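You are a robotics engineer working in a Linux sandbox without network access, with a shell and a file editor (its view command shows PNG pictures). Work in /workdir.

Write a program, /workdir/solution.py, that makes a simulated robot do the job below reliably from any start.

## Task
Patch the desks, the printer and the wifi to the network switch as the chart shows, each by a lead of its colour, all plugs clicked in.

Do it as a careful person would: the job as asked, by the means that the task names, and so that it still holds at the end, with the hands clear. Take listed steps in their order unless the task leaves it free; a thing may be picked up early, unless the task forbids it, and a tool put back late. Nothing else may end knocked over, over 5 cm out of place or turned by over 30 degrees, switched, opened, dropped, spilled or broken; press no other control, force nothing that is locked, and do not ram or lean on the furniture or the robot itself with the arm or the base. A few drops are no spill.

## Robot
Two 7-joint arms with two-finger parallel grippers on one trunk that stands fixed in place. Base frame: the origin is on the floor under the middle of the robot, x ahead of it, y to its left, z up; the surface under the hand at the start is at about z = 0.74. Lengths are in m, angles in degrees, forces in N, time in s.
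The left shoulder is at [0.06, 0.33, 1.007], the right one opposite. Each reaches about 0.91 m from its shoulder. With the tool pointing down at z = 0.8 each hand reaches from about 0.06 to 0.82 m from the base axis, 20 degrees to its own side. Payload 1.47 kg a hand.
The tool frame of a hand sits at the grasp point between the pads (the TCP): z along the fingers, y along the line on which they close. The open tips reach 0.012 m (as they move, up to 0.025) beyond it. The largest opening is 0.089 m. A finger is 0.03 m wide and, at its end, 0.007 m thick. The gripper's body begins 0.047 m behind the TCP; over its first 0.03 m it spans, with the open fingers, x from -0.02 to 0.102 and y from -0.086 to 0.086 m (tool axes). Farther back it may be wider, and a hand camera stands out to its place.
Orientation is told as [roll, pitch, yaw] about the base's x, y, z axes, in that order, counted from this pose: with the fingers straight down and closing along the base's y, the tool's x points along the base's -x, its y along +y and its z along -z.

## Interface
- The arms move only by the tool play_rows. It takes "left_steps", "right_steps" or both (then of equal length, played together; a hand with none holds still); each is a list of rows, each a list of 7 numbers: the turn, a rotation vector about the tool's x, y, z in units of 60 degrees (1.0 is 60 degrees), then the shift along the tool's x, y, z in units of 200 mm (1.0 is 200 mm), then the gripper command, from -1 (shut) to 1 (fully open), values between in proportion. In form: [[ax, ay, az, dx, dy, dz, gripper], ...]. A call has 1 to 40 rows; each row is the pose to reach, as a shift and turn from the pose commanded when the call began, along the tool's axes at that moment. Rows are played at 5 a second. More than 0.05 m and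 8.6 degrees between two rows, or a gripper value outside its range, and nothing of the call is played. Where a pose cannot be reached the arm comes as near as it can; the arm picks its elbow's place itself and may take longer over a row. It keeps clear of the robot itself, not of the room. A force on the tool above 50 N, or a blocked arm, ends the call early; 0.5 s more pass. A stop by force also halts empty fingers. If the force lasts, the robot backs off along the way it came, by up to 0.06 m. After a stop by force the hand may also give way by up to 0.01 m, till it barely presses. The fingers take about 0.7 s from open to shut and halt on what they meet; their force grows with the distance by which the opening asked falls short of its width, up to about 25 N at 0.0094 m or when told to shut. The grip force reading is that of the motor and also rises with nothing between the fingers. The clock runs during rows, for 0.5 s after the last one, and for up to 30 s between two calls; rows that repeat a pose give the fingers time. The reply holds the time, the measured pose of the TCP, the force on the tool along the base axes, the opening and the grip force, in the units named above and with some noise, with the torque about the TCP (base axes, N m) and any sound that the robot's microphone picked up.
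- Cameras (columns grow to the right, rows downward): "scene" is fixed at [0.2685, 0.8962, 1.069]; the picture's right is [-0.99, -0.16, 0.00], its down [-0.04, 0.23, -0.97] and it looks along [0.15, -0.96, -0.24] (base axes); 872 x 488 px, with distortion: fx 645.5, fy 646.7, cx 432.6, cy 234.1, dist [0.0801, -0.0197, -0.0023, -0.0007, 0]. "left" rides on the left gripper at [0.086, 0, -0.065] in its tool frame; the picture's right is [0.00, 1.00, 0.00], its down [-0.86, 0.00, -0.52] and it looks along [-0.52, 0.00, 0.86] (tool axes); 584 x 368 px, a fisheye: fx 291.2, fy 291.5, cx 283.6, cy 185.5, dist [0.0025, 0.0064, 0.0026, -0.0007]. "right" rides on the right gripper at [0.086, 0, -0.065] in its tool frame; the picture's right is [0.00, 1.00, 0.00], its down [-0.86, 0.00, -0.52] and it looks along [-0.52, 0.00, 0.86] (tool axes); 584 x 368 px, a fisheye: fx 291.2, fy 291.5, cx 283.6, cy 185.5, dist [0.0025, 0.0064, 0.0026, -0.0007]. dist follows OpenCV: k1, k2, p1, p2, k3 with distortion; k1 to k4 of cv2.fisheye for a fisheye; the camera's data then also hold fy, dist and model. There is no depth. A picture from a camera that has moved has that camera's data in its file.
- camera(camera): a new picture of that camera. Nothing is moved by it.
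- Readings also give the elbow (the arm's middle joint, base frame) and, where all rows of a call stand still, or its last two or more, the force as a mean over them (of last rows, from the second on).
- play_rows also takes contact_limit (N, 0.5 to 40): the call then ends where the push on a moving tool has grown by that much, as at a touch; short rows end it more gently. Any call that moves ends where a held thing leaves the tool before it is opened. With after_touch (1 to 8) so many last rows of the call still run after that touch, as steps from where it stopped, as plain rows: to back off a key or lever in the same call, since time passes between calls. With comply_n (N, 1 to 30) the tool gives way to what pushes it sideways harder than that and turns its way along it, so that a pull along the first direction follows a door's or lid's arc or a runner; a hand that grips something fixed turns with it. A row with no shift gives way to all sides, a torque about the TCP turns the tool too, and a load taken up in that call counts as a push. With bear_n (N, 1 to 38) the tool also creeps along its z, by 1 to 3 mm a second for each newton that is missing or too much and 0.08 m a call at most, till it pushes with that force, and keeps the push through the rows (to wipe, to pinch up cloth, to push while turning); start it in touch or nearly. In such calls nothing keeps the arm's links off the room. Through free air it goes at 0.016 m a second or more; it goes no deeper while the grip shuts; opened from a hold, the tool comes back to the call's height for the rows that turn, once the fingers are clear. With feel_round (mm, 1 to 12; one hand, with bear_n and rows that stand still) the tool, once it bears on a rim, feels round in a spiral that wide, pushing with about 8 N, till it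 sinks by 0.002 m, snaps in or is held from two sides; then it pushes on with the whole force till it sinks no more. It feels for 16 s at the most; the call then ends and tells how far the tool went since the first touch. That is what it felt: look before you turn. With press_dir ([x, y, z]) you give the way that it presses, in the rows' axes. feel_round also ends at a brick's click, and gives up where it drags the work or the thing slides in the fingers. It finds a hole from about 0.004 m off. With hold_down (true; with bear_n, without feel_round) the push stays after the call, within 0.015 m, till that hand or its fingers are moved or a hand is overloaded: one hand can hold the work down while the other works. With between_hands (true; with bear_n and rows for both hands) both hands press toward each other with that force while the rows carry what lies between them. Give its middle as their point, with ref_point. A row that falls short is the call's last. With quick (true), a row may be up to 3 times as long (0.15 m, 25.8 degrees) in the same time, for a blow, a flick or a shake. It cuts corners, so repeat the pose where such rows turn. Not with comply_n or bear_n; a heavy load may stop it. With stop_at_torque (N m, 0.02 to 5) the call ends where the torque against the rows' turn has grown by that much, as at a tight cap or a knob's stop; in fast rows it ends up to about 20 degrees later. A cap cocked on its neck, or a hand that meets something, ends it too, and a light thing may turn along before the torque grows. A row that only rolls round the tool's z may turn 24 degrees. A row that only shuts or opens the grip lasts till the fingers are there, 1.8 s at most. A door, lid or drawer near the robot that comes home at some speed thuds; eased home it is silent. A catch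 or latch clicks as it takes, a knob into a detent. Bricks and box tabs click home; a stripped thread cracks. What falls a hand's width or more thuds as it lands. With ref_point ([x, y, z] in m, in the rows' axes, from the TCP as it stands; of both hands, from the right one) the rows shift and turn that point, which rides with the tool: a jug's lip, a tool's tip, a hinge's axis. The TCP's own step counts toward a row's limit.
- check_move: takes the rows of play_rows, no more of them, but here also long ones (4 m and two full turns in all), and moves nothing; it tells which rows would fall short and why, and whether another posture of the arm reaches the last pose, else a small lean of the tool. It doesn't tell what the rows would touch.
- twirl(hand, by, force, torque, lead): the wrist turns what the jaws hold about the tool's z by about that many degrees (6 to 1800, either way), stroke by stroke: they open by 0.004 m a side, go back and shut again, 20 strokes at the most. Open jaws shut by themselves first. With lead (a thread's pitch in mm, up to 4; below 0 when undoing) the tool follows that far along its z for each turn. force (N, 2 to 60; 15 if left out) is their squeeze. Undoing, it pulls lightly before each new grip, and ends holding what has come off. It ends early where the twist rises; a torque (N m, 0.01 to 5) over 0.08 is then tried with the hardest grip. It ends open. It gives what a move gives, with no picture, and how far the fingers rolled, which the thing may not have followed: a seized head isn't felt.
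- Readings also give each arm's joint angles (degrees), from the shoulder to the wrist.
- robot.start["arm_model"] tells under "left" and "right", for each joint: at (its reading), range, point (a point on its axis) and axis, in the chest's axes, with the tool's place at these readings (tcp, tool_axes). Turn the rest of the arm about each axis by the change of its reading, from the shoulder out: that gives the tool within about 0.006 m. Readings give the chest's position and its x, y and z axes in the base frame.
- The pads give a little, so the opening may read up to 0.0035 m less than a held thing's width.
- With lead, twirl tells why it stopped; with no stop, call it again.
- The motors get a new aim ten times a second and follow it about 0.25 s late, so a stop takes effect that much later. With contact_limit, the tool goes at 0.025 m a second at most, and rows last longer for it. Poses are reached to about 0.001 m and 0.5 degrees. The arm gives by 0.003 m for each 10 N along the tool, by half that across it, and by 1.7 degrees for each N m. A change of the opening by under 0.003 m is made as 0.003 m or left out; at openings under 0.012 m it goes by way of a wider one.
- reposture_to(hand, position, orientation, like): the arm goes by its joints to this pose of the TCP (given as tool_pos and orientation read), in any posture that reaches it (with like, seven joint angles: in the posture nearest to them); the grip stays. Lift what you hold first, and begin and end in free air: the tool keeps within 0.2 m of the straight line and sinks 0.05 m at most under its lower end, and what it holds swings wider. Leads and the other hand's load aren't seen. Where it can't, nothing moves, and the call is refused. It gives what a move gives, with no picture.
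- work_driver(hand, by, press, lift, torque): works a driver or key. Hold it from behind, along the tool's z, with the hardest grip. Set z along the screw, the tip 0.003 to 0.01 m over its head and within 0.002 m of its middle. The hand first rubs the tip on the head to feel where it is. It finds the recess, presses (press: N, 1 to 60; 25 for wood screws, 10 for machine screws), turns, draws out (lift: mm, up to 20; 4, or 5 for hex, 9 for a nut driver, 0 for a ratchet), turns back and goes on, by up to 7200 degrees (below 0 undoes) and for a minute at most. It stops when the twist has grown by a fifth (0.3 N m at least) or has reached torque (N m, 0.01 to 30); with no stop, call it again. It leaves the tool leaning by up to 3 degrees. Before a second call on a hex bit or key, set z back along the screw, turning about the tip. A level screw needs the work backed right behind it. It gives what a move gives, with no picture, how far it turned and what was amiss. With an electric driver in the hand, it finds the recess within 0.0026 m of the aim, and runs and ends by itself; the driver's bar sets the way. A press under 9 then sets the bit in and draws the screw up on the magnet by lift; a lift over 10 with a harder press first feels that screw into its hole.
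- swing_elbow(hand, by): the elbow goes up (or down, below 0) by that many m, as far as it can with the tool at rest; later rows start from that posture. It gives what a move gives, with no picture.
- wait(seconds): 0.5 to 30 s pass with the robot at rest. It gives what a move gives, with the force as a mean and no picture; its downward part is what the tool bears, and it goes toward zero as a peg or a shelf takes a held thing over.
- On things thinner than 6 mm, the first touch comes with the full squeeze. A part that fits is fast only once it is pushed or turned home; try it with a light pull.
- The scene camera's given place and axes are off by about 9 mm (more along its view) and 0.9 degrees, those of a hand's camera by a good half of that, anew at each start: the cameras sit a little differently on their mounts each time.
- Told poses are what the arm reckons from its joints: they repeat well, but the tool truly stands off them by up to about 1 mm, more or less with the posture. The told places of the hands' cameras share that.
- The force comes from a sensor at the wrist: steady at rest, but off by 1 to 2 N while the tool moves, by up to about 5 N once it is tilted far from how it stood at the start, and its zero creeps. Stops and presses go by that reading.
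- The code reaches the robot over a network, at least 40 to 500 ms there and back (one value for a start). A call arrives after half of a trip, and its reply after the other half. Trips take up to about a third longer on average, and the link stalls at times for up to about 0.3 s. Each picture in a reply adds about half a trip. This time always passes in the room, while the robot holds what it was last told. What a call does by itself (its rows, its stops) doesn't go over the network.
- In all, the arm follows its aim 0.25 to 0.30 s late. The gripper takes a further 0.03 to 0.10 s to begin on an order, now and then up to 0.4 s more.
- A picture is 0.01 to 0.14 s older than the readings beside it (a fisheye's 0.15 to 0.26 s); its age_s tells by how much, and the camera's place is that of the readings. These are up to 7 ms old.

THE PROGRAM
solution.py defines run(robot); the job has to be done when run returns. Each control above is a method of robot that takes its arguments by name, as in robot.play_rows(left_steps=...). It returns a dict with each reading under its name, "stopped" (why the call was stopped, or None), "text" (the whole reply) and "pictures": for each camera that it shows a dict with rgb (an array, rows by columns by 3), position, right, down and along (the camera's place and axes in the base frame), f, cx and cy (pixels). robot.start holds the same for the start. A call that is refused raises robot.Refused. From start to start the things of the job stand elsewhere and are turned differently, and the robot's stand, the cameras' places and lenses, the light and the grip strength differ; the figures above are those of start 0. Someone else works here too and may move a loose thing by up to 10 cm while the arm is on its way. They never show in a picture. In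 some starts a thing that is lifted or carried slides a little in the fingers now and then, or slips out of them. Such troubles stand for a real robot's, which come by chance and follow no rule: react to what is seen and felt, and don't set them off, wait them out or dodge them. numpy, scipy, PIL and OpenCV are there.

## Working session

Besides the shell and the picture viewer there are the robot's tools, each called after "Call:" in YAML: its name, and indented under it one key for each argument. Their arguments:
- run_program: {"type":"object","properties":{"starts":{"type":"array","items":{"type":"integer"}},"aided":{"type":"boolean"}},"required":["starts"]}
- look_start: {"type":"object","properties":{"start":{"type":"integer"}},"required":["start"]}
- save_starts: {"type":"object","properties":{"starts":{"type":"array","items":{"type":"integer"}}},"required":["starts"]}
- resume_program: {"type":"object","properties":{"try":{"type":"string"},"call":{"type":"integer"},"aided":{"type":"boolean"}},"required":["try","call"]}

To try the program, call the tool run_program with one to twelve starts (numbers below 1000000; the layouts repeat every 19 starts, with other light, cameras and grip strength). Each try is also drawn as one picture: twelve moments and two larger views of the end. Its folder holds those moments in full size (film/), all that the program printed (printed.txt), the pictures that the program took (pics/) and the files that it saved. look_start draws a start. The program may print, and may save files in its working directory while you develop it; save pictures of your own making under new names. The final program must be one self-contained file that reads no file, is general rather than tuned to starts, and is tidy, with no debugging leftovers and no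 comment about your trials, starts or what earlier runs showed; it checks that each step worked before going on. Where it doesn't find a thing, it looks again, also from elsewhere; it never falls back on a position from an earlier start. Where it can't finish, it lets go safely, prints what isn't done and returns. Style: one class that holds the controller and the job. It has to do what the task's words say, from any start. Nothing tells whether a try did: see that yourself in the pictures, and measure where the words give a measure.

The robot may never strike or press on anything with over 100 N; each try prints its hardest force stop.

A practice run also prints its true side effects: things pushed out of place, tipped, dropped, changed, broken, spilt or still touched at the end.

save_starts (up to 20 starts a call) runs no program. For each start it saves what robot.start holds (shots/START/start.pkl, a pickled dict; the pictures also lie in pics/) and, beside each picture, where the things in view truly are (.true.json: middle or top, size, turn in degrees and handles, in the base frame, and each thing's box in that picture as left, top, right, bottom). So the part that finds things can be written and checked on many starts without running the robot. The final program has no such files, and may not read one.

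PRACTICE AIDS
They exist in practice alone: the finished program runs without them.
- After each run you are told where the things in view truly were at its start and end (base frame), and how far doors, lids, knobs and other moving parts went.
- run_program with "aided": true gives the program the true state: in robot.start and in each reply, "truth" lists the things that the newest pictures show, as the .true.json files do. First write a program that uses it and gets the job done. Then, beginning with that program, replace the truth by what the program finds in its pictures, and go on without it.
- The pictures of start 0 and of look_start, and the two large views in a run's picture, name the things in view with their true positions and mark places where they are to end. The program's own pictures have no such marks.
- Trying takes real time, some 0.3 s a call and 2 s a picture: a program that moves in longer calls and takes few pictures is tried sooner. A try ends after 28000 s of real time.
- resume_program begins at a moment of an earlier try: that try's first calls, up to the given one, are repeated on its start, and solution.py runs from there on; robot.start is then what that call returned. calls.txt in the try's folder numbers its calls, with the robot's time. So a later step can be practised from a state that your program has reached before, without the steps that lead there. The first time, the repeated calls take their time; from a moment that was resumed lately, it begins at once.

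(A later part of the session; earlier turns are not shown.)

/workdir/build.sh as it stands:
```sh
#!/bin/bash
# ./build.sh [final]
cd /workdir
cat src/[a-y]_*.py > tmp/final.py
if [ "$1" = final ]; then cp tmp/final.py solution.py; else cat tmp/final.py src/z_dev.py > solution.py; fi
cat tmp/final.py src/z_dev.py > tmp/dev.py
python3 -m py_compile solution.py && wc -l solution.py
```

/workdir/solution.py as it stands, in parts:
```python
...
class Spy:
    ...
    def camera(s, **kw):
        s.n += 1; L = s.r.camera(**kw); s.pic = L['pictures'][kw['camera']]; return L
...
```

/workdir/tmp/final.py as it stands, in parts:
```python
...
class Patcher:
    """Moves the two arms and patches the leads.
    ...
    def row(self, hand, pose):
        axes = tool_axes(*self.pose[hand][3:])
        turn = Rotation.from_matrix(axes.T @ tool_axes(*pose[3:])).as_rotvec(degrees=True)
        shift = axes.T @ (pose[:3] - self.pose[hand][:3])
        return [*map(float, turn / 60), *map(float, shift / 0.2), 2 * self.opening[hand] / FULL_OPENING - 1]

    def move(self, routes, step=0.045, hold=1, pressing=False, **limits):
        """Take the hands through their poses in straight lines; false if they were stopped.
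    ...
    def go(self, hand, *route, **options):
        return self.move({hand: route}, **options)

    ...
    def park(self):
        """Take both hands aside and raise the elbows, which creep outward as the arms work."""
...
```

```bash
cd /workdir && cat src/c_leads.py; cat sm.py st.sh mp.py mn.py rp.py
```

```text
# ---------------------------------------------------------------- the bench

def outline_mask(view, corners, margin):
    """The pixels covered by the convex body with these corners."""
    edges = [np.linspace(a, b, 7) for a, b in itertools.combinations(corners, 2)]
    hull = cv2.convexHull(np.int32(project(view, np.concatenate(edges))))
    mask = cv2.fillConvexPoly(np.zeros(view.rgb.shape[:2], np.uint8), hull, 1)
    return cv2.dilate(mask, np.ones((2 * margin + 1,) * 2, np.uint8)) > 0


def add_layers(view, boxes, middle, tool):
    """Note in a view the leads' colours, what the fingers do not hide, and where the boxes are."""
    rows, columns = np.indices(view.rgb.shape[:2])
    seen = np.hypot(columns - view.middle[0], rows - view.middle[1]) < 0.95 * view.focal[0]
    for side in (1, -1):
        finger = lattice([-0.016, 0.016], side * (view.opening / 2 + np.array([0, 0.012])), [TIP_LENGTH, -0.05])
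        link = lattice([-0.016, 0.016], side * (view.opening / 2 + np.array([0, 0.05])), [-0.02, -0.06])
        for part in (finger, link):
            seen &= ~outline_mask(view, tool[:3] + part @ tool_axes(*tool[3:]).T, 6)
    corners = lattice([0, BOX_SIZE[0]], [-BOX_SIZE[1] / 2, BOX_SIZE[1] / 2], [-PORT_HEIGHT, BOX_SIZE[2] - PORT_HEIGHT])
    panel, switch = (outline_mask(view, boxes[kind][:3] + corners, 1) for kind in ("panel", "switch"))
    bench = project(view, middle + lattice(np.arange(-0.33, 0, 0.005), np.arange(-0.42, 0.42, 0.005), [0.0]))
    table = lookup(view.rgb, bench[lookup(np.float32(seen), bench) > 0.9])
    greyness = table.min(1) / (table.max(1) + 1)
    shares = colour_shares(view.rgb, np.median(table[greyness > 0.85 * np.percentile(greyness, 75)], axis=0))
    shares[switch, 0] = (shares[switch, 0] - 0.35).clip(0) * 1.5       # the switch is dark blue itself
    view.shares = shares.astype(np.float32)
    view.sight = np.dstack([seen, panel | switch]).astype(np.float32)
    view.boxes_middle = middle
    view.boxes_end = (boxes["panel"][1] - boxes["switch"][1] + BOX_SIZE[1]) / 2
    return view


def colours_at(view, points):
    """The leads' colours that a view shows at points, and whether it can see these."""
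    pixels = project(view, points)
    sight = lookup(view.sight, pixels)
    clear = (points[..., 0] < view.boxes_middle[0]) | (sight[..., 1] < 0.01)
    aside = view.centre[1] - view.boxes_middle[1]
    if abs(aside) > view.boxes_end:
        clear |= np.sign(aside) * (points[..., 1] - view.boxes_middle[1]) > view.boxes_end - 0.008
    return lookup(view.shares, pixels), clear & (sight[..., 0] > 0.99)


def steep_part(view, points):
    """The indices of the points that a view looks down on steeply."""
    sight = points - view.centre
    return np.flatnonzero(np.hypot(sight[:, 0], sight[:, 1]) < -1.35 * sight[:, 2])


def carve(views, points):
    """How surely each colour of lead is at the points: no view may show bare ground there."""
    filled, count = np.ones(len(points), np.float32), np.zeros(len(points), np.uint8)
    total = np.zeros((len(points), len(COLOURS)), np.float32)
    live = np.arange(len(points))
    for view in views:
        live = live[filled[live] > 0.05]
        steep = live[steep_part(view, points[live])]
        for part in np.array_split(steep, len(steep) // 100000 + 1) if len(steep) else ():
            colours, seen = colours_at(view, points[part])
            part, colours = part[seen], colours[seen]
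            filled[part] = np.minimum(filled[part], ((colours.sum(-1) - 0.15) / 0.35).clip(0, 1))
            total[part] += colours
            count[part] += 1
    total *= (filled * (count >= 2) / (total.sum(-1) + 1e-6))[:, None]
    return total


def ghosts(views, points, colours):
    """Which carved points are mere crossings of sight lines: in every view a lower lead lies behind them."""
    ghostly = np.ones(len(points), bool)
    for view in views:
        part = steep_part(view, points)
        if len(part):
            part = part[colours_at(view, points[part])[1]]
            columns, rows = np.int32(project(view, points[part]).round()).T
            shown = view.shares[rows, columns].argmax(-1)
            solid = colours[part, shown] > 0.3
            lowest = np.full(view.rgb.shape[:2], np.inf, np.float32)
            np.minimum.at(lowest, (rows[solid], columns[solid]), points[part[solid], 2])
            ghostly[part] &= cv2.erode(lowest, np.ones((3, 3), np.uint8))[rows, columns] < points[part, 2] - 0.017
    return ghostly


def map_bench(views, middle, arcs):
    """The leads over the table, as a grid of x, y, height and colour, with a plan of the patched ones' zone."""
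    low, cell, shape = middle + [-0.40, -0.45, 0.0025], np.array([0.002, 0.002, 0.004]), (250, 450, 15)
    points = np.float32(low) + np.float32(cell) * np.indices(shape, np.float32).reshape(3, -1).T
    colours = carve(views, points)
    carved = np.flatnonzero(colours.sum(-1) > 0.05)
    colours[carved[ghosts(views, points[carved], colours[carved])]] = 0
    grid = colours.reshape(*shape, len(COLOURS))
    bench = SimpleNamespace(low=low, cell=cell, grid=grid, filled=grid.sum(-1), plans=grid.max(2), views=views)
    bench.off_arcs = distances(bench, zone_plan(bench, arcs))
    return bench


def plan_cells(bench, points):
    """The cells under points, as OpenCV draws them."""
    return np.int32(np.round((points[:, :2] - bench.low[:2]) / bench.cell[:2]))[:, ::-1]


def zone_plan(bench, outlines):
    """A plan that is one inside these outlines."""
    plan = np.zeros(bench.filled.shape[:2], np.uint8)
    for outline in outlines:
        cv2.fillPoly(plan, [plan_cells(bench, outline)], 1)
    return plan


def distances(bench, taken):
    """For each place on a plan, the distance to the nearest one that is taken."""
    return np.minimum(cv2.distanceTransform(np.uint8(taken == 0), cv2.DIST_L2, 3) * np.float32(bench.cell[0]), 1)


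def filled_at(bench, points):
    """How surely any lead is at each of the points."""
    places = np.moveaxis((points - bench.low) / bench.cell, -1, 0)
    return map_coordinates(bench.filled, places, order=1, mode="grid-constant")


def plan_at(bench, plan, points):
    """A plan of the bench, read under points."""
    return lookup(plan, ((points[..., :2] - bench.low[:2]) / bench.cell[:2])[..., ::-1])


# ---------------------------------------------------------------- plugs

def plug_axes(poses):
    """A plug's forward, left and up; a pose is its body's middle and its roll, pitch and heading."""
    return Rotation.from_euler("xyz", poses[..., 3:], degrees=True).as_matrix()


@functools.cache
def plug_probes():
    """Spots on the edges of a plug's body, the edges' ways, and weighted spots along its middle."""
    spots, runs = [], []
    for run, count in enumerate((6, 4, 2)):
        for signs in itertools.product((-1.0, 1.0), repeat=2):
            spots += [np.insert(signs, run, along) for along in np.linspace(-0.75, 0.75, count)]
            runs += [np.eye(3)[run]] * count
    body = lattice([-0.008, 0, 0.008], [-0.003, 0.003], [0.0])
    boot = lattice([-0.018, -0.022, -0.026, -0.030], [0.0], [0.0])
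    nose = lattice([0.019, 0.022], [-0.003, 0.003], [0.0])
    return np.array(spots), np.array(runs), np.vstack([body, boot, nose]), np.repeat([1 / 6, 1 / 4, -1 / 4], [6, 4, 4])


def plug_scores(views, colour, poses):
    """How well plugs at these poses fill a colour's outlines in the views, up to 1."""
    spots, runs, core, core_weights = plug_probes()
    outward = spots * (1 - runs)
    bands = np.resize([0.002, 0.0008], len(spots))[:, None]
    axes, centres = plug_axes(poses), poses[:, None, :3]
    total, weight = 0.0, 0.0
    for view in views:
        camera = (view.centre - centres) @ axes
        on_outline = (outward * camera > BODY / 2).sum(-1) == 1
        normal = np.cross(runs, camera)
        normal *= (np.sign((normal * outward).sum(-1)) / (np.linalg.norm(normal, axis=-1) + 1e-9))[..., None]
        local = np.concatenate([spots * BODY / 2 - bands * normal, spots * BODY / 2 + bands * normal,
                                np.broadcast_to(core, (len(poses), *core.shape))], axis=1)
        colours, seen = colours_at(view, centres + local @ axes.transpose(0, 2, 1))
        inside, outside, middle = np.split((2.5 * colours[..., colour] - 0.8).clip(0, 1), [len(spots), 2 * len(spots)], axis=1)
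        contrast = ((inside - outside) * on_outline).sum(1) / np.maximum(on_outline.sum(1), 1)
        usable = seen.all(1) * (0.1 / np.linalg.norm(view.centre - centres[:, 0], axis=1)) ** 2
        total, weight = total + usable * (0.6 * contrast + 0.2 * middle @ core_weights), weight + usable
    return total / (weight + 1e-9)


def fit_plug(views, colour, pose, spread, rounds):
    """Refine a plug's pose by drawing poses around the best ones, in the nearest views that show it."""
    around = pose[:3] + lattice([-0.02, 0.02], [-0.02, 0.02], [0.0])
    views = sorted(views, key=lambda view: np.linalg.norm(view.centre - pose[:3]) - 0.2 * colours_at(view, around)[1].mean())[:4]
    draw = np.random.default_rng(0)
    spread = spread * np.array([0.002, 0.002, 0.002, 0, 5, 7])
    for _ in range(rounds):
        poses = pose + spread * draw.standard_normal((72, 6))
        poses[0] = pose
        poses[:, 2] = np.maximum(poses[:, 2], TABLE_Z - 0.0005 + np.abs(plug_axes(poses)[:, 2]) @ BODY / 2)
        best = poses[np.argsort(-plug_scores(views, colour, poses))[:9]]
        pose, spread = best.mean(0), 0.35 * spread + 0.75 * best.std(0)
    return SimpleNamespace(colour=colour, pose=pose, score=plug_scores(views, colour, pose[None])[0])


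def overlap(plug, other):
    """Whether two poses are too close for two plugs."""
    return np.all(np.abs((other[:3] - plug[:3]) @ plug_axes(plug * [1, 1, 1, 0, 1, 1])) < [0.028, 0.011, 0.012])


def find_plugs(bench, colour, count, seated):
    """The likeliest loose plugs of a colour, at most so many, given the seated plugs' poses."""
    offsets = lattice(*[bench.cell[0] * np.arange(-15, 16)] * 2)
    headings = np.arange(-180, 180, 15)
    layers = np.ascontiguousarray(bench.grid[:, :, 1::2, colour])
    matches, levels = [], []
    for heading in headings:
        along, across = offsets @ direction(heading)[:2], np.abs(offsets @ direction(heading + 90)[:2])
        parts = (((np.abs(along) < 0.012) & (across < 0.0065), 1.0), ((along < -0.014) & (across < 0.0022), 0.25),
                 ((along > 0.016) & (along < 0.026) & (across < 0.0065), -0.4),
                 ((np.abs(along) < 0.022) & (np.abs(across - 0.011) < 0.002), -0.3))
        match = cv2.filter2D(layers, -1, sum(weight * part / part.sum() for part, weight in parts).reshape(31, 31))
        matches.append(match.max(-1))
        levels.append(np.uint8(1 + 2 * match.argmax(-1)))
    matches = np.array(matches)
    rough = []
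    while len(rough) < 4 * count + 4 and matches.max() > 0.45:
        turn, i, j = np.unravel_index(matches.argmax(), matches.shape)
        matches[np.abs(wrap(headings - headings[turn])) < 50, max(i - 5, 0):i + 6, max(j - 5, 0):j + 7] = 0
        pose = np.array([*(bench.low + bench.cell * [i, j, levels[turn][i, j]]), 0, 0, headings[turn]])
        if not any(overlap(other, pose) for other in seated):
            rough.append(fit_plug(bench.views, colour, pose, 1.0, 2))
    plugs = []
    for plug in sorted(rough, key=lambda plug: -plug.score):
        if len(plugs) <= count and not any(overlap(other.pose, plug.pose) for other in plugs):
            plug = fit_plug(bench.views, colour, plug.pose, 0.7, 4)
            if plug.score > 0.35 and not any(overlap(other, plug.pose) for other in seated + [p.pose for p in plugs]):
                plugs.append(plug)
    return sorted(plugs, key=lambda plug: -plug.score)[:count]


# ---------------------------------------------------------------- cords

def trace_cord(bench, plug):
    """Follow a cord from its plug to about its middle, keeping many guesses.

    Gives, for the last few steps, the guesses' paths, headings and costs. The cord of a plug
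    that lies on the table is not sought up among the patched ones.
    """
    own = bench.plans[..., plug.colour]
    if plug.pose[2] < TABLE_Z + 0.012:
        own = np.where(bench.off_arcs < 0.025, bench.grid[:, :, :4, plug.colour].max(2), own)
    plan = cv2.GaussianBlur(np.maximum(own, 0.5 * bench.plans.max(-1)), (0, 0), 0.7) * 1.15
    turns = np.array([0, 6, -6, 14, -14, 25, -25, 40, -40, 60, -60])
    paths = (plug.pose[:3] - BOOT_END * plug_axes(plug.pose)[:, 0])[None, None, :2]
    headings, costs = np.array([plug.pose[5] + 180]), np.zeros(1)
    half = round(CORD_LENGTH / 2 / CORD_STEP)
    guesses = []
    for step in range(half + 2):
        parents = np.repeat(np.arange(len(costs)), len(turns))
        headings = (headings[:, None] + turns).ravel()
        strides = CORD_STEP * np.column_stack([np.cos(np.radians(headings)), np.sin(np.radians(headings))])
        ends = paths[parents, -1] + strides
        shown = (plan_at(bench, plan, ends) + plan_at(bench, plan, ends - strides / 2)) / 2
        stiffness = 0.8 if step < half - 9 else 0.2
        costs = (costs[:, None] + stiffness * (turns / 30) ** 2).ravel() + 1 - shown.clip(0, 1)
        order = np.argsort(costs)
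        cells = np.column_stack([ends / 0.003, headings / 20]).round()[order] @ [1e6, 1e3, 1]
        kept = order[np.sort(np.unique(cells, return_index=True)[1])[:400]]
        paths, headings, costs = np.concatenate([paths[parents[kept]], ends[kept, None]], axis=1), headings[kept], costs[kept]
        if step >= half - 3:
            guesses += zip(paths[:200], headings, costs + 0.3 * (half - step))
    return guesses


def join_cords(first, second):
    """The cost of two traces being the halves of one cord, and the two halves."""
    (ends, headings, costs), (other_ends, other_headings, other_costs) = (
        map(np.array, zip(*[(path[-1], heading, cost) for path, heading, cost in guesses])) for guesses in (first, second))
    gaps = np.hypot(ends[:, None, 0] - other_ends[:, 0], ends[:, None, 1] - other_ends[:, 1])
    total = costs[:, None] + other_costs + gaps / 0.004 + 2 * (1 + np.cos(np.radians(headings[:, None] - other_headings)))
    i, j = np.unravel_index(total.argmin(), total.shape)
    return total[i, j], first[i][0], second[j][0]


def pair_plugs(bench, plugs, complete):
    """The pairs among a colour's plugs that share a cord; each plug gets its half of it."""
    traces = [trace_cord(bench, plug) for plug in plugs]
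    joins = {(i, j): join_cords(traces[i], traces[j]) for i, j in itertools.combinations(range(len(plugs)), 2)}
    lone = 40.0 if complete else 14.0

    def best_pairs(left):
        if len(left) < 2:
            return lone * len(left), []
        cost, pairs = best_pairs(left[1:])
        options = [(cost + lone, pairs)]
        for other in left[1:]:
            cost, pairs = best_pairs([k for k in left[1:] if k != other])
            options.append((cost + min(joins[left[0], other][0], 60), [(left[0], other), *pairs]))
        return min(options)

    pairs = best_pairs(list(range(len(plugs))))[1]
    for i, j in pairs:
        plugs[i].cord, plugs[j].cord = joins[i, j][1:]
        plugs[i].doubt = joins[i, j][0]
    return [(plugs[i], plugs[j]) for i, j in pairs]


def cord_heights(bench, path):
    """The height of what lies along a path; not a number where nothing shows."""
    heights = bench.low[2] + bench.cell[2] * np.arange(bench.filled.shape[2])
    columns = filled_at(bench, np.stack(np.broadcast_arrays(path[:, :1], path[:, 1:], heights), -1)) ** 2
    return np.where(columns.max(1) > 0.2, columns @ heights / (columns.sum(1) + 1e-9), np.nan)


def underneath(bench, path, other):
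    """How surely a cord passes under another one, from -1 to 1; zero if they do not cross."""
    gaps = np.linalg.norm(path[:, None] - other, axis=-1)
    if gaps.min() > 0.005:
        return 0.0
    heights = []
    for cord, apart, k in zip((path, other), (gaps.min(1), gaps.min(0)), np.unravel_index(gaps.argmin(), gaps.shape)):
        beside = [i for i in np.argsort(np.abs(np.arange(len(cord)) - k)) if apart[i] > 0.008][:6]
        heights.append(np.nan_to_num(cord_heights(bench, cord[beside]), nan=TABLE_Z).mean() if beside else TABLE_Z)
    return float(np.clip((heights[1] - heights[0]) / 0.002, -1, 1))


def make_lead(plug, other):
    """A loose lead, its plugs named by the side on which their legs leave the bend."""
    bend = (plug.cord[-1] + other.cord[-1]) / 2
    legs = [end.cord[-14:-6].mean(0) - bend for end in (plug, other)]
    on_left = wrap(heading_of(legs[0]) - heading_of(legs[1])) > 0
    return SimpleNamespace(colour=plug.colour, bend=bend, cord=np.vstack([plug.cord, other.cord[::-1]]),
                           plugs=dict(zip(HANDS, (plug, other) if on_left else (other, plug))))
import sys,re
# sm.py run[:a:b]  one line per step
for arg in sys.argv[1:]:
    r,*rg=arg.split(':'); T=open('/workdir/runs/'+r.replace('_','_start')+'/out.txt').read(); print('#####',r)
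    S=T.split('== step ')[1:]
    if rg: S=S[int(rg[0] or 0):int(rg[1]) if len(rg)>1 and rg[1] else None]
    for s in S:
        k=s.split()[0]; o=[k,'s'+re.search(r'seated=(\d+)',s)[1]]
        o+=['miss:'+c[0] for c in re.findall(r'pairs (\w+) False',s)]
        for l in s.split('\n'):
            if m:=re.search(r"PATCH (\w)\w+ \{'panel': (\d)",l): o.append('PATCH'+m[1].upper()+m[2])
            if m:=re.search(r'DRAG (\w+) (\w)\w+ \{hold=\{hand=(\w)\w+ pose=\[(\S+) (\S+).*index=(\d+).*\[(\S+) (\S+) \S+ \S+ \S+ (\S+)\]\) cost=(\S{3})',l): o.append(f'{m[1]}{m[2].upper()} {m[3]}k{m[6]}({float(m[4]):.2f},{float(m[5]):.2f})>({float(m[7]):.2f},{float(m[8]):.2f},{float(m[9]):.0f})c{m[10]}')
            if m:=re.search(r'> pick B \{hand=(\w).* flip=(\S+).*colour=\d pose=\[(\S+) (\S+) (\S+) \S+ \S+ (\S+)\]',l): o.append(m[1].upper()+('F' if m[2]!='0' else '')+f'({float(m[3]):.2f},{float(m[4]):.2f},z{float(m[5])*1000-740:.0f},h{float(m[6]):.0f})')
            if m:=re.search(r'< take (\S+)',l): o.append(f'w{float(m[1])*1000:.1f}')
            if m:=re.search(r'< (pick|push_home|insert|present|advance) False',l): o.append('NO'+m[1])
            if '< pick_partner None' in l: o.append('NOpartner')
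            if '< insert True' in l: o.append('ok')
            if m:=re.search(r'> (unplug|lay_aside|rescue)',l): o.append(m[1].upper())
            if 'left the tool' in l: o.append('SLIP')
            elif 'stopped' in l and 'as much as' not in l: o.append('STOP['+l.split('stopped')[1][:70]+']')
            elif 'stopped' in l and 'cl=3' not in l: o.append('snag')
            if m:=re.search(r'heard: (\w+)',l):
                if m[1]!='snap': o.append(m[1].upper())
            if 'out of reach' in l or 'could not' in l: o.append('SHORT')
            if 'REFUSED' in l or 'leant' in l: o.append(l[-90:])
            if 'Error' in l or l.startswith('END'): o.append(l[:80])
        print(' '.join(o))
#!/bin/bash
# st.sh run step [grep-from] [lines]
awk "/^== step $2 /,/^== step $(($2+1)) /" runs/${1/_/_start}/out.txt | grep -A${4:-400} -m1 -- "${3:-==}" | sed 's/; the commanded.*//; s/stopped in row/STOP/; s/the force on the tool changed by as much as was asked/F/; s/^ *//; s/, /,/g; s/cl=None //' | if [ -z "$J" ]; then sed 's/ J=\[[^]]*\] ez=[0-9.]*//'; else cat; fi | cut -c1-230
import sys,cv2,numpy as np,glob
# mp.py cols scale run:step,step ... -> tmp/a.png
cols=int(sys.argv[1]); sc=float(sys.argv[2]); ims=[]
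for a in sys.argv[3:]:
    r,st=a.split(':'); r=r.replace('_','_start') if 'start' not in r else r
    fs=sorted(glob.glob(f'/workdir/runs/{r}/map*.png'))
    for k in st.split(','):
        if '-' in k[1:]: a_,b_=k.split('-'); sel=fs[int(a_):int(b_)+1]
        else: sel=[fs[int(k)]]
        ims+=[cv2.resize(cv2.imread(f),None,fx=sc,fy=sc,interpolation=cv2.INTER_AREA) for f in sel]
ims=[np.pad(i,((0,2),(0,2),(0,0)),constant_values=90) for i in ims]
while len(ims)%cols: ims.append(ims[0]*0)
cv2.imwrite('/workdir/tmp/a.png',np.vstack([np.hstack(ims[k:k+cols]) for k in range(0,len(ims),cols)]))
exec(open('/workdir/rp.py').read())
# mn.py run:step ... mini views + mini map
ims=[]
for a in sys.argv[1:]:
    r,k=a.split(':'); p,V=load(r,int(k)); W=V[11:]; W=W[:4]
    B=p.map_from(W); T=open(rdir(r)+'/out.txt').read().split('== step ')[int(k)+1]
    import re; c=COLOURS.index(re.search(r'PATCH (\w+)',T)[1])
    P=find_plugs(B,c,3,p.seated_poses(c)); print(a,len(V),[short(q) for q in P])
    ims+=[cv2.resize(draw(B,P,title=a),None,fx=0.72,fy=0.72,interpolation=cv2.INTER_AREA)]+[np.uint8(v.rgb[:,:,::-1]) for v in (W[0],W[-1])]
tile(ims,3)
import subprocess; subprocess.run('cat /workdir/src/[a-z]_*.py > /workdir/tmp/dev.py',shell=True)
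exec(open('/workdir/tmp/dev.py').read())
import json,glob
def tile(ims,cols,name='/workdir/tmp/a.png'):
    H=max(i.shape[0] for i in ims); W=max(i.shape[1] for i in ims)
    ims=[np.pad(i,((0,H+2-i.shape[0]),(0,W+2-i.shape[1]),(0,0)),constant_values=90) for i in ims]
    while len(ims)%cols: ims.append(ims[0]*0)
    cv2.imwrite(name,np.vstack([np.hstack(ims[k:k+cols]) for k in range(0,len(ims),cols)]))
def rdir(r): return '/workdir/runs/'+(r if 'start' in r else r.replace('_','_start'))
def pics(r,hand): return sorted(glob.glob(f'{rdir(r)}/pics/*_{hand}.png'))
def rdpic(f):
    d=json.load(open(f[:-3]+'json')); d['rgb']=cv2.imread(f)[:,:,::-1]; return d
def rgb_of(r,e):
    if 'png' in e: return cv2.imdecode(e['png'],1)
    for f in pics(r,e['hand']):
        if np.allclose(json.load(open(f[:-3]+'json'))['position'],e['pic']['position'],atol=6e-5) and abs(json.load(open(f[:-3]+'json'))['age_s']-e['pic']['age_s'])<1e-3: return rdpic(f)['rgb']
def load(r,step):
    D=pickle.load(open(f'{rdir(r)}/step{step:02d}.pkl','rb')); st=D['state']
    p=Dev.__new__(Dev); p.tried=[]; p.in_hand=None; vars(p).update(st); p.opening=dict.fromkeys(HANDS,0.014); p.plugs=[]; p.marks=[]; V=[]
    for e in D['shots']:
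        v=make_view({**e['pic'],'rgb':rgb_of(r,e)},p.mounts[e['hand']]); v.hand=e['hand']; v.opening=e['opening']; v.n=e['n']
        V.append(add_layers(v,p.boxes,p.middle,e['tool']))
    return p,V
```

View /workdir/start0/pics/000_scene.png

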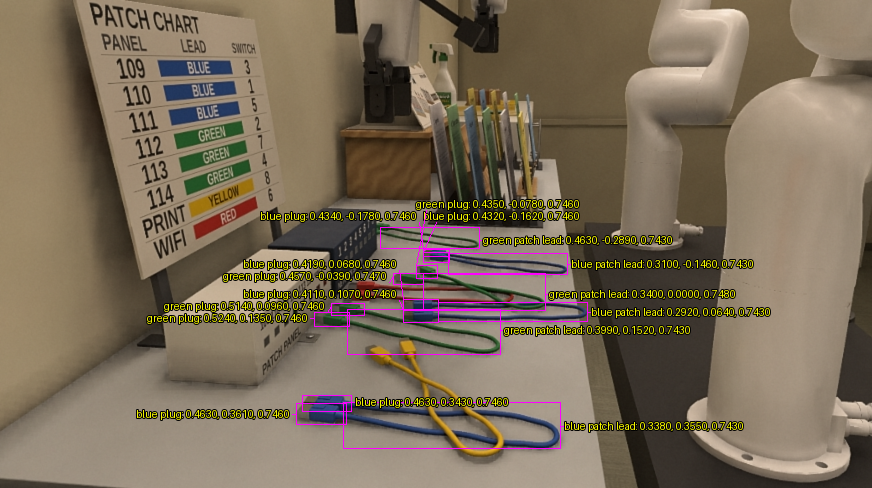

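```bash
cd /workdir && python3 sm.py 012_0 012_3 012_5 012_8 012_11 012_14 && python3 mp.py 3 0.62 012_0:0 012_3:0 012_5:0 012_8:0 012_11:0 012_14:0; ls runs | tail -30; nproc; free -g
```

```text
##### 012_0
0 s0 PATCHG4 L(0.43,-0.08,z7,h-46) w14.4 NOpartner LAY_ASIDE
1 s0 PATCHG4 L(0.43,-0.08,z6,h-50) w14.4 NOpartner LAY_ASIDE
2 s0 shiftG lk3(0.41,-0.05)>(0.27,0.15,84)c1.2 w4.3
3 s0 PATCHG4 R(0.39,-0.02,z12,h-20) w12.5 NOpick LAY_ASIDE
4 s0 shiftG lk3(0.36,0.01)>(0.39,0.40,7)c1.9 w4.3
5 s0 PATCHB2 R(0.42,0.07,z6,h11) w14.4 NOpartner LAY_ASIDE
6 s0     if s.step >= int(open('/workdir/limit.txt').read()): raise KeyError('limit') KeyError: 'limit' END steps=6 seated=0 t=550.3 real=881 cpu=59
##### 012_3
0 s0 PATCHG4 R(0.56,-0.10,z8,h-20) w14.4 L(0.56,-0.06,z7,h-15) w14.4 ok ok
1 s2 drawB rk27(0.40,-0.15)>(0.29,-0.10,1)c0.6 w4.6
2 s2 PATCHB0 L(0.47,-0.11,z6,h-3) w14.4 NOpartner LAY_ASIDE
3 s2 shiftB rk3(0.44,-0.13)>(0.35,-0.17,-68)c0.6 w4.6
4 s2 shiftB rk3(0.35,-0.17)>(0.36,-0.06,50)c1.3 w4.2
5 s2 shiftB rk3(0.40,-0.12)>(0.45,-0.15,30)c0.5 w4.6
6 s2     if s.step >= int(open('/workdir/limit.txt').read()): raise KeyError('limit') KeyError: 'limit' END steps=6 seated=2 t=451.8 real=743 cpu=58
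##### 012_5
0 s0 PATCHB0 R(0.57,-0.12,z6,h1) w14.4 NOpartner LAY_ASIDE
1 s0 shiftB rk3(0.53,-0.13)>(0.37,-0.22,-88)c0.8 w4.3
2 s0 PATCHB0 L(0.52,-0.12,z6,h-6) w12.1 NOpick LAY_ASIDE
3 s0 PATCHG4 L(0.58,0.01,z6,h-3) w14.4 NOpartner LAY_ASIDE
4 s0 shiftG lk3(0.54,0.01)>(0.35,0.14,95)c1.2 w4.3
5 s0 PATCHG4 L(0.35,0.19,z6,h86) w14.4 NOpartner LAY_ASIDE
6 s0     if s.step >= int(open('/workdir/limit.txt').read()): raise KeyError('limit') KeyError: 'limit' END steps=6 seated=0 t=459.8 real=692 cpu=59
##### 012_8
0 s0 PATCHG4 L(0.43,-0.02,z6,h-24) w14.4 RF(0.40,-0.03,z6,h-37) w14.4 ok ok
1 s2 shiftY rk3(0.43,0.25)>(0.27,0.08,-83)c0.7 w4.3
2 s2 PATCHY6 R(0.27,0.04,z8,h-86) w14.4 L(0.44,0.26,z8,h6) w14.8 ok NOpush_home NOinsert LAY_ASIDE
3 s3 PATCHY6 L(0.30,0.10,z13,h100) w15.1 NOpush_home NOinsert LAY_ASIDE
4 s3 UNPLUG w14.4 POP LAY_ASIDE
5 s2 shiftB lk3(0.37,0.13)>(0.32,0.03,-45)c0.5 w4.3
6 s2     if s.step >= int(open('/workdir/limit.txt').read()): raise KeyError('limit') KeyError: 'limit' END steps=6 seated=2 t=787.5 real=1499 cpu=57
##### 012_11
0 s0 PATCHG4 L(0.44,0.20,z6,h-16) w14.8 NOpartner LAY_ASIDE
1 s0 PATCHG4 R(0.43,0.17,z6,h-17) w14.3 NOpartner LAY_ASIDE
2 s0 miss:g PATCHG4 L(0.43,-0.06,z7,h3) w14.3 RF(0.40,-0.07,z7,h-13) w14.8 ok ok
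3 s2 miss:g PATCHB2 L(0.41,0.11,z6,h-24) w14.3 R(0.40,0.08,z6,h-26) w14.8 ok NOpush_home NOinsert LAY_ASIDE
4 s3 PATCHB2 R(0.29,0.04,z7,h-84) w14.3 ok
5 s4 drawR lk26(0.33,0.03)>(0.20,-0.09,38)c1.1 w4.5
6 s4     if s.step >= int(open('/workdir/limit.txt').read()): raise KeyError('limit') KeyError: 'limit' END steps=6 seated=4 t=640.8 real=1092 cpu=61
##### 012_14
0 s0 PATCHB0 L(0.47,-0.14,z6,h4) w14.4 NOpartner LAY_ASIDE
1 s0 shiftB rk5(0.42,-0.17)>(0.42,-0.20,-4)c0.2 w4.3
2 s0 PATCHB0 L(0.46,-0.13,z7,h14) w14.4 NOpartner LAY_ASIDE
3 s0 PATCHB0 L(0.46,-0.13,z7,h12) w14.4 NOpartner LAY_ASIDE
4 s0 shiftB rk3(0.43,-0.16)>(0.43,-0.19,0)c0.0 w4.3
5 s0 PATCHB0 L(0.46,-0.12,z7,h14) w14.4 NOpartner LAY_ASIDE
6 s0     if s.step >= int(open('/workdir/limit.txt').read()): raise KeyError('limit') KeyError: 'limit' END steps=6 seated=0 t=551.7 real=847 cpu=62
006_start9
007_start12
007_start13
007_start14
007_start15
007_start16
007_start17
007_start18
008_start0
009_start0
009_start10
009_start17
009_start2
009_start7
010_start0
010_start11
010_start3
010_start8
011_start0
011_start11
011_start14
011_start3
011_start5
011_start8
012_start0
012_start11
012_start14
012_start3
012_start5
012_start8
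2
               total        used        free      shared  buff/cache   available
Mem:               3           0           3           0           0           3
Swap:              0           0           0
```

View /workdir/tmp/a.png

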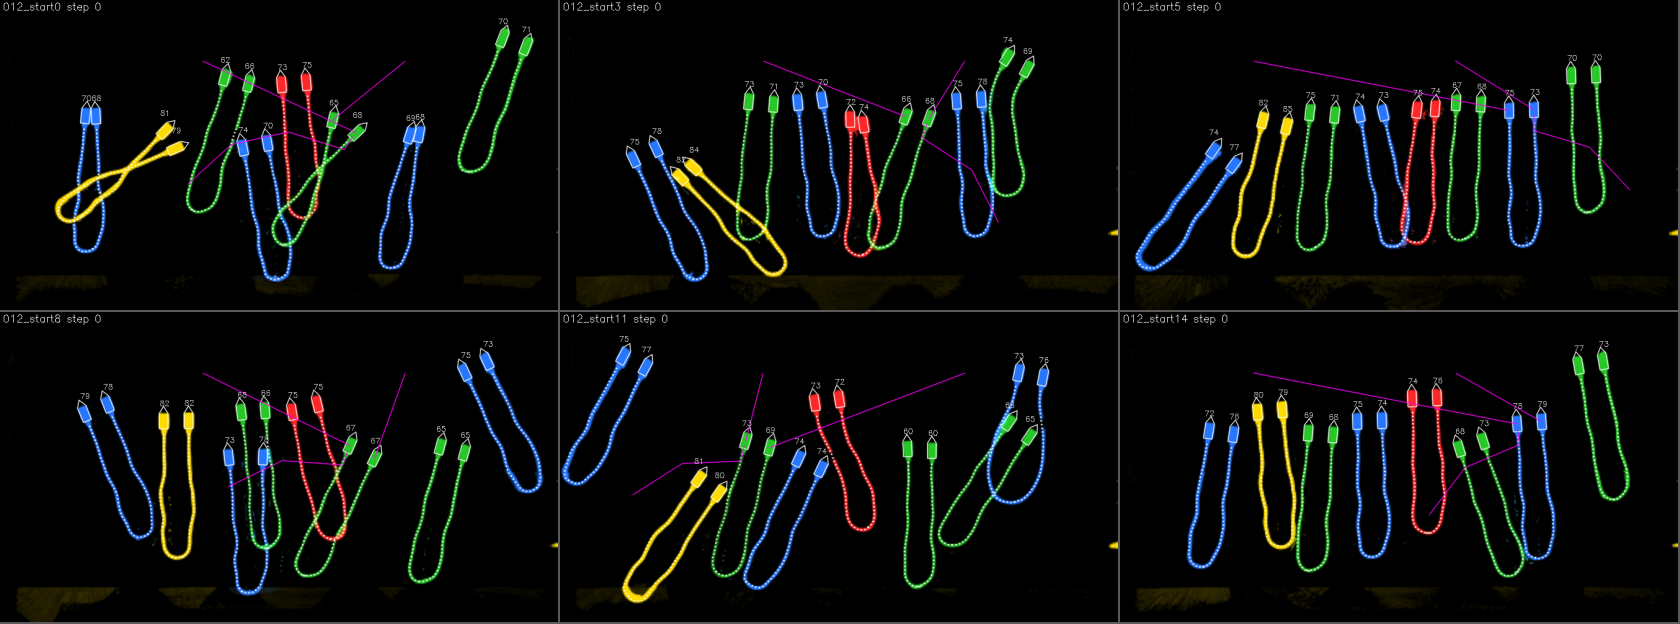

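```bash
cd /workdir && ./st.sh 012_8 2 "< pick_partner" 75 | cut -c1-170
```

```text
< pick_partner {hand=left flip=0 pose=[0.4302 0.2545 0.7686 0.0 0.0 6.4] opening=0.0280 back=0.0085 depth=0.0040 cost=0.7259 ahead=0.0087 below=0.0203 pitch=-8.4619}
#156 t=286.6 l n=6 cl=4 p=[0.4294,0.2544,0.8753] o=[-0.1,-0.4,6.9] F=[0.7,0.1,-0.2] w=0.0148
#156 t=286.6 r n=6 cl=4 p=[0.2326,0.0719,0.8751] o=[0.2,0.0,-88.6] F=[-0.1,0.0,-0.2] w=0.0144
#157 t=291.1 l n=5 cl=4 p=[0.43,0.2539,0.9699] o=[-0.1,-0.4,6.9] F=[0.3,0.3,-0.1] w=0.0148
#157 t=291.1 r n=5 cl=4 p=[0.2335,0.0723,0.9703] o=[-0.1,-0.2,-88.7] F=[0.0,0.1,0.1] w=0.0144
#158 t=294.4 l n=13 p=[0.3558,0.1663,0.9703] o=[-0.1,8.5,-0.1] F=[0.7,0.1,-0.1] w=0.0148
#158 t=294.4 r n=13 p=[0.3492,-0.1334,0.9693] o=[0.1,-0.2,-0.2] F=[0.1,0.1,-0.1] w=0.0144
#159 t=302.2 l n=9 cl=4 p=[0.4919,0.1658,0.8547] o=[-0.1,8.5,-0.1] F=[0.6,0.0,0.0] w=0.0148
#159 t=302.2 r n=9 cl=4 p=[0.4861,-0.1315,0.8544] o=[0.1,0.0,0.1] F=[0.1,0.1,-0.1] w=0.0144
< present True
#160 t=304.4 r n=2 cl=4 p=[0.5004,-0.1326,0.8203] o=[0.0,0.0,0.1] F=[-0.2,0.3,0.3] w=0.0144
#161 t=306.0 r n=5 cl=3 p=[0.5007,-0.1321,0.8016] o=[0.0,0.0,0.1] F=[0.0,0.2,0.2] w=0.0144
> push_home right [0.5099 -0.1324 0.8010 0.0 -0.0 -0.0] [1.0000 -0.0002 0.0000 0.0 0.0 0.0] 
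#162 t=307.1 r n=2 p=[0.5045,-0.133,0.8006] o=[0.0,0.1,-0.4] F=[0.0,0.2,0.0] w=0.0144
#163 t=308.6 r n=4 p=[0.5166,-0.1328,0.8014] o=[-0.1,0.3,0.0] F=[-5.1,-1.8,3.3] w=0.0144
#164 t=309.4 r n=1 p=[0.5177,-0.1326,0.8014] o=[-0.1,0.3,0.1] F=[-9.0,-2.3,5.1] w=0.0144
#165 t=310.3 r n=1 p=[0.5187,-0.1326,0.8015] o=[-0.1,0.7,0.2] F=[-11.3,-1.2,3.9] w=0.0144
#166 t=311.2 r n=1 p=[0.5201,-0.1326,0.8012] o=[-0.2,0.9,0.2] F=[-13.8,-1.7,3.5] w=0.0144
#167 t=312.1 r n=1 p=[0.5203,-0.1326,0.8013] o=[-0.3,1.2,0.3] F=[-18.8,-2.7,4.6] w=0.0144
#168 t=312.9 r n=1 p=[0.5239,-0.1326,0.801] o=[-0.3,1.3,0.3] F=[-16.4,-1.7,2.2] w=0.0144 heard: snap
< push_home True
#169 t=313.8 r n=1 p=[0.5239,-0.1326,0.801] o=[-0.3,1.3,0.3] F=[-2.7,-1.2,1.5] w=0.0144
#170 t=314.9 r n=1 p=[0.5244,-0.1344,0.8004] o=[-0.5,1.4,0.2] F=[-1.5,-3.3,0.9] w=0.02
#171 t=317.7 r n=3 cl=4 p=[0.5246,-0.1325,0.8548] o=[-0.3,1.3,0.3] F=[-0.2,-0.1,0.2] w=0.0203
< insert True
#172 t=319.8 l n=2 cl=4 p=[0.5075,0.1655,0.8212] o=[-0.1,8.5,0.0] F=[0.8,0.4,-0.3] w=0.0148
#173 t=321.5 l n=5 cl=3 p=[0.507,0.1654,0.8019] o=[-0.1,8.5,-0.1] F=[0.7,-0.1,0.0] w=0.0148
> push_home left [0.5162 0.1656 0.8014 0.0 8.5 -0.0] [1.0000 -0.0001 0.0000 0.0 0.0 0.0] 
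#174 t=322.6 l n=2 p=[0.5108,0.1658,0.8014] o=[0.6,8.4,0.1] F=[0.8,0.3,-0.1] w=0.0148
#175 t=324.1 l n=4 p=[0.5197,0.165,0.8004] o=[0.0,9.2,0.0] F=[-10.2,0.8,4.2] w=0.0148
#176 t=324.9 l n=1 p=[0.5199,0.165,0.8005] o=[0.0,9.6,-0.1] F=[-15.8,0.6,6.2] w=0.0148
#177 t=325.8 l n=1 p=[0.5202,0.165,0.8008] o=[0.1,10.1,-0.1] F=[-19.2,1.2,5.0] w=0.0148
#178 t=326.7 l n=1 p=[0.5201,0.1646,0.8008] o=[0.2,10.5,-0.1] F=[-25.8,3.0,8.5] w=0.0148
#179 t=327.5 l n=1 p=[0.5205,0.1646,0.8009] o=[0.2,11.0,-0.1] F=[-26.9,1.8,5.2] w=0.0148
#180 t=328.4 l n=1 p=[0.5213,0.1647,0.801] o=[0.2,11.4,-0.2] F=[-32.1,0.7,6.2] w=0.0144
#181 t=329.3 l n=1 p=[0.5234,0.1648,0.8013] o=[0.3,11.8,-0.2] F=[-34.0,1.7,5.2] w=0.0144
#182 t=330.1 l n=1 p=[0.5256,0.165,0.8018] o=[0.3,12.0,-0.2] F=[-33.7,1.7,3.7] w=0.0144
#183 t=331.0 l n=1 p=[0.5307,0.1649,0.8025] o=[0.3,10.9,0.0] F=[-34.4,1.9,3.8] w=0.0144
#184 t=331.9 l n=1 p=[0.5308,0.1649,0.8027] o=[0.3,10.4,0.0] F=[-39.6,1.8,3.6] w=0.0144
#185 t=334.8 l n=11 p=[0.5111,0.1655,0.8013] o=[-0.1,8.5,0.0] F=[1.1,0.1,0.1] w=0.0144
#186 t=335.8 l n=2 p=[0.5117,0.1658,0.8045] o=[-0.1,8.5,0.0] F=[0.9,0.2,0.3] w=0.0144
#187 t=337.3 l n=4 p=[0.5238,0.1659,0.8039] o=[-0.1,8.5,0.0] F=[0.9,0.0,-0.1] w=0.0144
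#188 t=338.2 l n=1 p=[0.5269,0.1649,0.804] o=[-0.1,8.5,0.0] F=[1.0,0.0,-0.1] w=0.0144
#189 t=339.0 l n=1 p=[0.5296,0.1653,0.8044] o=[-0.1,8.5,0.0] F=[0.9,0.2,0.1] w=0.0144
#190 t=339.9 l n=1 p=[0.5315,0.1646,0.8043] o=[-0.1,8.6,0.0] F=[-1.7,-0.1,1.3] w=0.0144
#191 t=340.8 l n=1 p=[0.5316,0.1646,0.8044] o=[0.0,8.9,0.0] F=[-7.0,0.3,3.5] w=0.0144
#192 t=341.6 l n=1 p=[0.5316,0.1646,0.8044] o=[0.0,8.9,0.0] F=[-13.2,1.7,6.2] w=0.0144
#193 t=342.5 l n=1 p=[0.5316,0.1647,0.8044] o=[0.0,8.9,0.0] F=[-23.2,2.0,8.1] w=0.0144
#194 t=343.4 l n=1 p=[0.5316,0.1647,0.8045] o=[0.0,9.0,0.0] F=[-27.1,1.7,8.5] w=0.0144
#195 t=344.3 l n=1 p=[0.5316,0.1647,0.8046] o=[0.0,9.3,0.0] F=[-34.0,2.5,8.5] w=0.0144
#196 t=345.1 l n=1 p=[0.5315,0.1647,0.8046] o=[0.0,9.4,0.0] F=[-39.8,3.9,9.5] w=0.0144
#197 t=348.0 l n=11 p=[0.5113,0.165,0.8046] o=[-0.1,8.5,0.0] F=[1.0,-0.2,0.2] w=0.0144
#198 t=349.3 l n=3 p=[0.5108,0.166,0.7975] o=[-0.1,8.5,0.0] F=[0.9,0.0,-0.1] w=0.0144
#199 t=350.8 l n=4 p=[0.5247,0.1663,0.7986] o=[0.1,8.2,0.1] F=[0.9,0.4,0.2] w=0.0144
#200 t=351.7 l n=1 p=[0.5271,0.1656,0.799] o=[0.2,8.1,0.1] F=[0.5,0.0,0.1] w=0.0144
#201 t=352.6 l n=1 p=[0.5299,0.1651,0.7984] o=[0.2,8.1,0.1] F=[0.8,0.1,-0.2] w=0.0144
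#202 t=353.5 l n=1 p=[0.5301,0.1652,0.7977] o=[0.3,8.7,0.1] F=[-5.9,0.4,2.2] w=0.0144
#203 t=354.3 l n=1 p=[0.5303,0.1652,0.7978] o=[0.3,9.0,0.1] F=[-9.7,0.2,2.2] w=0.0144
#204 t=355.2 l n=1 p=[0.5304,0.1651,0.7979] o=[0.4,9.5,0.1] F=[-15.3,1.6,4.9] w=0.0144
#205 t=356.1 l n=1 p=[0.5309,0.1649,0.798] o=[0.5,10.0,0.1] F=[-22.2,2.2,6.4] w=0.0144
#206 t=356.9 l n=1 p=[0.5309,0.1649,0.798] o=[0.5,10.0,0.0] F=[-25.3,1.9,5.9] w=0.0144
#207 t=357.8 l n=1 p=[0.531,0.1649,0.7979] o=[0.6,9.9,0.1] F=[-39.3,2.7,9.8] w=0.0144
#208 t=360.5 l n=10 p=[0.5112,0.1662,0.7988] o=[0.2,8.1,0.1] F=[1.0,0.1,0.1] w=0.0144
#209 t=361.6 l n=2 p=[0.5109,0.1677,0.8013] o=[-0.1,8.5,0.1] F=[0.7,0.1,-0.1] w=0.0144
#210 t=363.0 l n=4 p=[0.525,0.1677,0.8011] o=[-0.1,8.5,-0.4] F=[0.9,0.1,0.1] w=0.0144
#211 t=363.9 l n=1 p=[0.5274,0.168,0.8013] o=[-0.1,8.5,-0.4] F=[1.0,0.2,0.0] w=0.0144
#212 t=364.8 l n=1 p=[0.5304,0.1674,0.8011] o=[-0.1,8.5,-0.4] F=[1.1,0.0,-0.2] w=0.0144
#213 t=365.6 l n=1 p=[0.5308,0.1674,0.8001] o=[0.0,9.0,-0.4] F=[-6.6,0.5,2.2] w=0.0144
#214 t=366.5 l n=1 p=[0.531,0.1673,0.8002] o=[0.0,9.4,-0.4] F=[-9.4,0.1,2.7] w=0.0144
#215 t=367.4 l n=1 p=[0.531,0.1672,0.8] o=[0.1,9.5,-0.3] F=[-13.6,1.3,3.2] w=0.0144
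#216 t=368.3 l n=1 p=[0.5311,0.1671,0.7999] o=[0.2,9.7,-0.2] F=[-28.1,2.3,10.0] w=0.0144
#217 t=369.1 l n=1 p=[0.5311,0.1671,0.7999] o=[0.1,9.5,-0.2] F=[-24.5,1.2,3.6] w=0.0144
#218 t=370.0 l n=1 p=[0.5311,0.167,0.7999] o=[0.2,9.6,-0.1] F=[-34.0,2.7,7.0] w=0.0144
#219 t=370.9 l n=1 p=[0.5311,0.167,0.7998] o=[0.2,9.6,0.0] F=[-38.1,3.7,6.7] w=0.0144
#220 t=373.8 l n=11 p=[0.5119,0.1678,0.8016] o=[-0.1,8.5,-0.4] F=[1.1,0.0,0.0] w=0.0144
#221 t=374.8 l n=2 p=[0.5107,0.1631,0.8013] o=[0.3,8.8,0.2] F=[0.9,-0.1,0.2] w=0.0144
```

```bash
cd /workdir
cat > tmp/exp.py <<'EOF'

def run(robot):
    sys.stdout, real = open('out.txt', 'w', buffering=1), sys.stdout
    p = Patcher(robot); p.park()
    for y0 in (0.07, -0.08):
      for dz, roll, yaw in ((0.05, 0, 0), (0.05, 0, 25), (0.05, -20, 0), (0.05, -20, 25), (0.05, -35, 15), (0.09, 0, 15), (0.0, 0, 0)):
        out = []
        for ryaw in (10, -15, -45):
            p.move({'left': [[0.43, y0, 0.88 + dz, roll, 0, yaw]], 'right': [[0.45, y0 - 0.26, 0.88, 0, 0, ryaw]]})
            ys = np.arange(0.25, 0.05, -0.005)[:40]
            r = robot.check_move(right_steps=[p.row('right', np.array([0.45, y0 - d, 0.88, 0, 0, ryaw])) for d in ys])
            import re
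            m = re.search(r'row (\d+)', r['text'])
            out.append(round(float(ys[int(m[1]) - 1]), 3) if m else None)
        print(y0, dz, roll, yaw, out, r['text'][:260] if dz == 0 else '')
    sys.stdout = real
EOF
./build.sh final >/dev/null; cat tmp/final.py > solution.py; echo "import sys" >> solution.py; cat tmp/exp.py >> solution.py
```

```text
(no output)
```

Call:
run_program:
  starts: [0]

```text
start 0: the program ran to its end; ended at 101 s after 87 calls; force stops 0; side effects: none; picture: runs/013_start0/film.png
truly, at the start (base frame, m): blue patch lead middle [0.292, 0.064, 0.743]; blue plug middle [0.411, 0.107, 0.746], turned -79.0 degrees; blue plug middle [0.419, 0.068, 0.746], turned -79.0 degrees; blue patch lead middle [0.31, -0.146, 0.743]; blue plug middle [0.432, -0.162, 0.746], turned -107.0 degrees; blue plug middle [0.434, -0.178, 0.746], turned -100.0 degrees; blue patch lead middle [0.338, 0.355, 0.743]; blue plug middle [0.463, 0.361, 0.746], turned -94.0 degrees; blue plug middle [0.463, 0.343, 0.746], turned -88.0 degrees; green patch lead middle [0.34, 0.0, 0.748]; green plug middle [0.457, -0.039, 0.747], turned 77.0 degrees; green plug middle [0.435, -0.078, 0.746], turned 45.0 degrees; green patch lead middle [0.399, 0.152, 0.743]; green plug middle [0.524, 0.135, 0.746], turned -104.0 degrees; green plug middle [0.514, 0.096, 0.746], turned -104.0 degrees; green patch lead middle [0.463, -0.289, 0.743]
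truly, at the end (base frame, m): blue patch lead middle [0.292, 0.064, 0.743]; blue plug middle [0.411, 0.107, 0.746], turned -79.0 degrees; blue plug middle [0.419, 0.068, 0.746], turned -79.0 degrees; blue patch lead middle [0.31, -0.146, 0.743]; blue plug middle [0.432, -0.162, 0.746], turned -107.0 degrees; blue plug middle [0.434, -0.178, 0.746], turned -100.0 degrees; blue patch lead middle [0.338, 0.355, 0.743]; blue plug middle [0.463, 0.361, 0.746], turned -94.0 degrees; blue plug middle [0.463, 0.343, 0.746], turned -88.0 degrees; green patch lead middle [0.34, 0.0, 0.748]; green plug middle [0.457, -0.039, 0.747], turned 77.0 degrees; green plug middle [0.435, -0.078, 0.746], turned 45.0 degrees; green patch lead middle [0.399, 0.152, 0.743]; green plug middle [0.524, 0.135, 0.746], turned -104.0 degrees; green plug middle [0.514, 0.096, 0.746], turned -104.0 degrees; green patch lead middle [0.463, -0.289, 0.743]
```

```bash
cd /workdir && cat runs/013_start0/out.txt
```

```text
0.07 0.05 0 0 [0.075, 0.075, 0.08] 
0.07 0.05 0 25 [0.085, 0.08, 0.08] 
0.07 0.05 -20 0 [None, None, None] 
0.07 0.05 -20 25 [None, None, None] 
0.07 0.05 -35 15 [None, None, None] 
0.07 0.09 0 15 [0.085, 0.085, 0.085] 
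0.07 0.0 0 0 [0.07, 0.07, 0.07] right hand would fall short: row 37, 38, 39, 40 (row 37: the arm would meet the other arm; short by 0.005 m and 0.0 degrees; no clear posture reaches the last pose from here; it does with the tool turned by [0.0, 15.0, 0.0] degrees about the base axes)
-0.08 0.05 0 0 [0.08, 0.08, 0.08] 
-0.08 0.05 0 25 [0.08, 0.08, 0.08] 
-0.08 0.05 -20 0 [None, None, None] 
-0.08 0.05 -20 25 [None, None, None] 
-0.08 0.05 -35 15 [None, None, None] 
-0.08 0.09 0 15 [0.085, 0.085, 0.085] 
-0.08 0.0 0 0 [0.07, 0.07, 0.07] right hand would fall short: row 37, 38, 39, 40 (row 37: the arm would meet the other arm; short by 0.006 m and 0.0 degrees; no clear posture reaches the last pose from here; it does with the tool turned by [0.0, 15.0, 0.0] degrees about the base axes)
```

```bash
cd /workdir && cat > tmp/exp.py <<'EOF'

def run(robot):
    sys.stdout, real = open('out.txt', 'w', buffering=1), sys.stdout
    p = Patcher(robot); p.park()
    p.opening = {'left': 0.0144, 'right': 0.028}
    for y0 in (0.05,):
      for dz, roll, yaw in ((0.0, 0, 0), (0.05, 0, 0), (0.05, 0, 25), (0.05, -20, 0), (0.05, -20, 25), (0.09, 0, 15)):
        out = []
        for ryaw in (10, -15, -45):
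            p.move({'left': [[0.43, y0, 0.88 + dz, roll, 0, yaw]], 'right': [[0.45, y0 - 0.21, 0.88, 0, 0, ryaw]]}, hold=2)
            ok = p.go('right', [0.45, y0 - 0.06, 0.88, 0, 0, ryaw], step=0.01, contact_limit=1.5)
            out.append((ok, round(float(y0 - p.pose['right'][1]), 3), p.reply['right_ft_force']))
            if dz == 0.05 and roll == 0 and yaw == 0 and ryaw == -15: robot.camera(camera='scene')
            p.go('right', [0.45, y0 - 0.21, 0.88, 0, 0, ryaw])
        print(y0, dz, roll, yaw, out)
    sys.stdout = real
EOF
cat tmp/final.py > solution.py; echo "import sys" >> solution.py; cat tmp/exp.py >> solution.py
```

```text
(no output)
```

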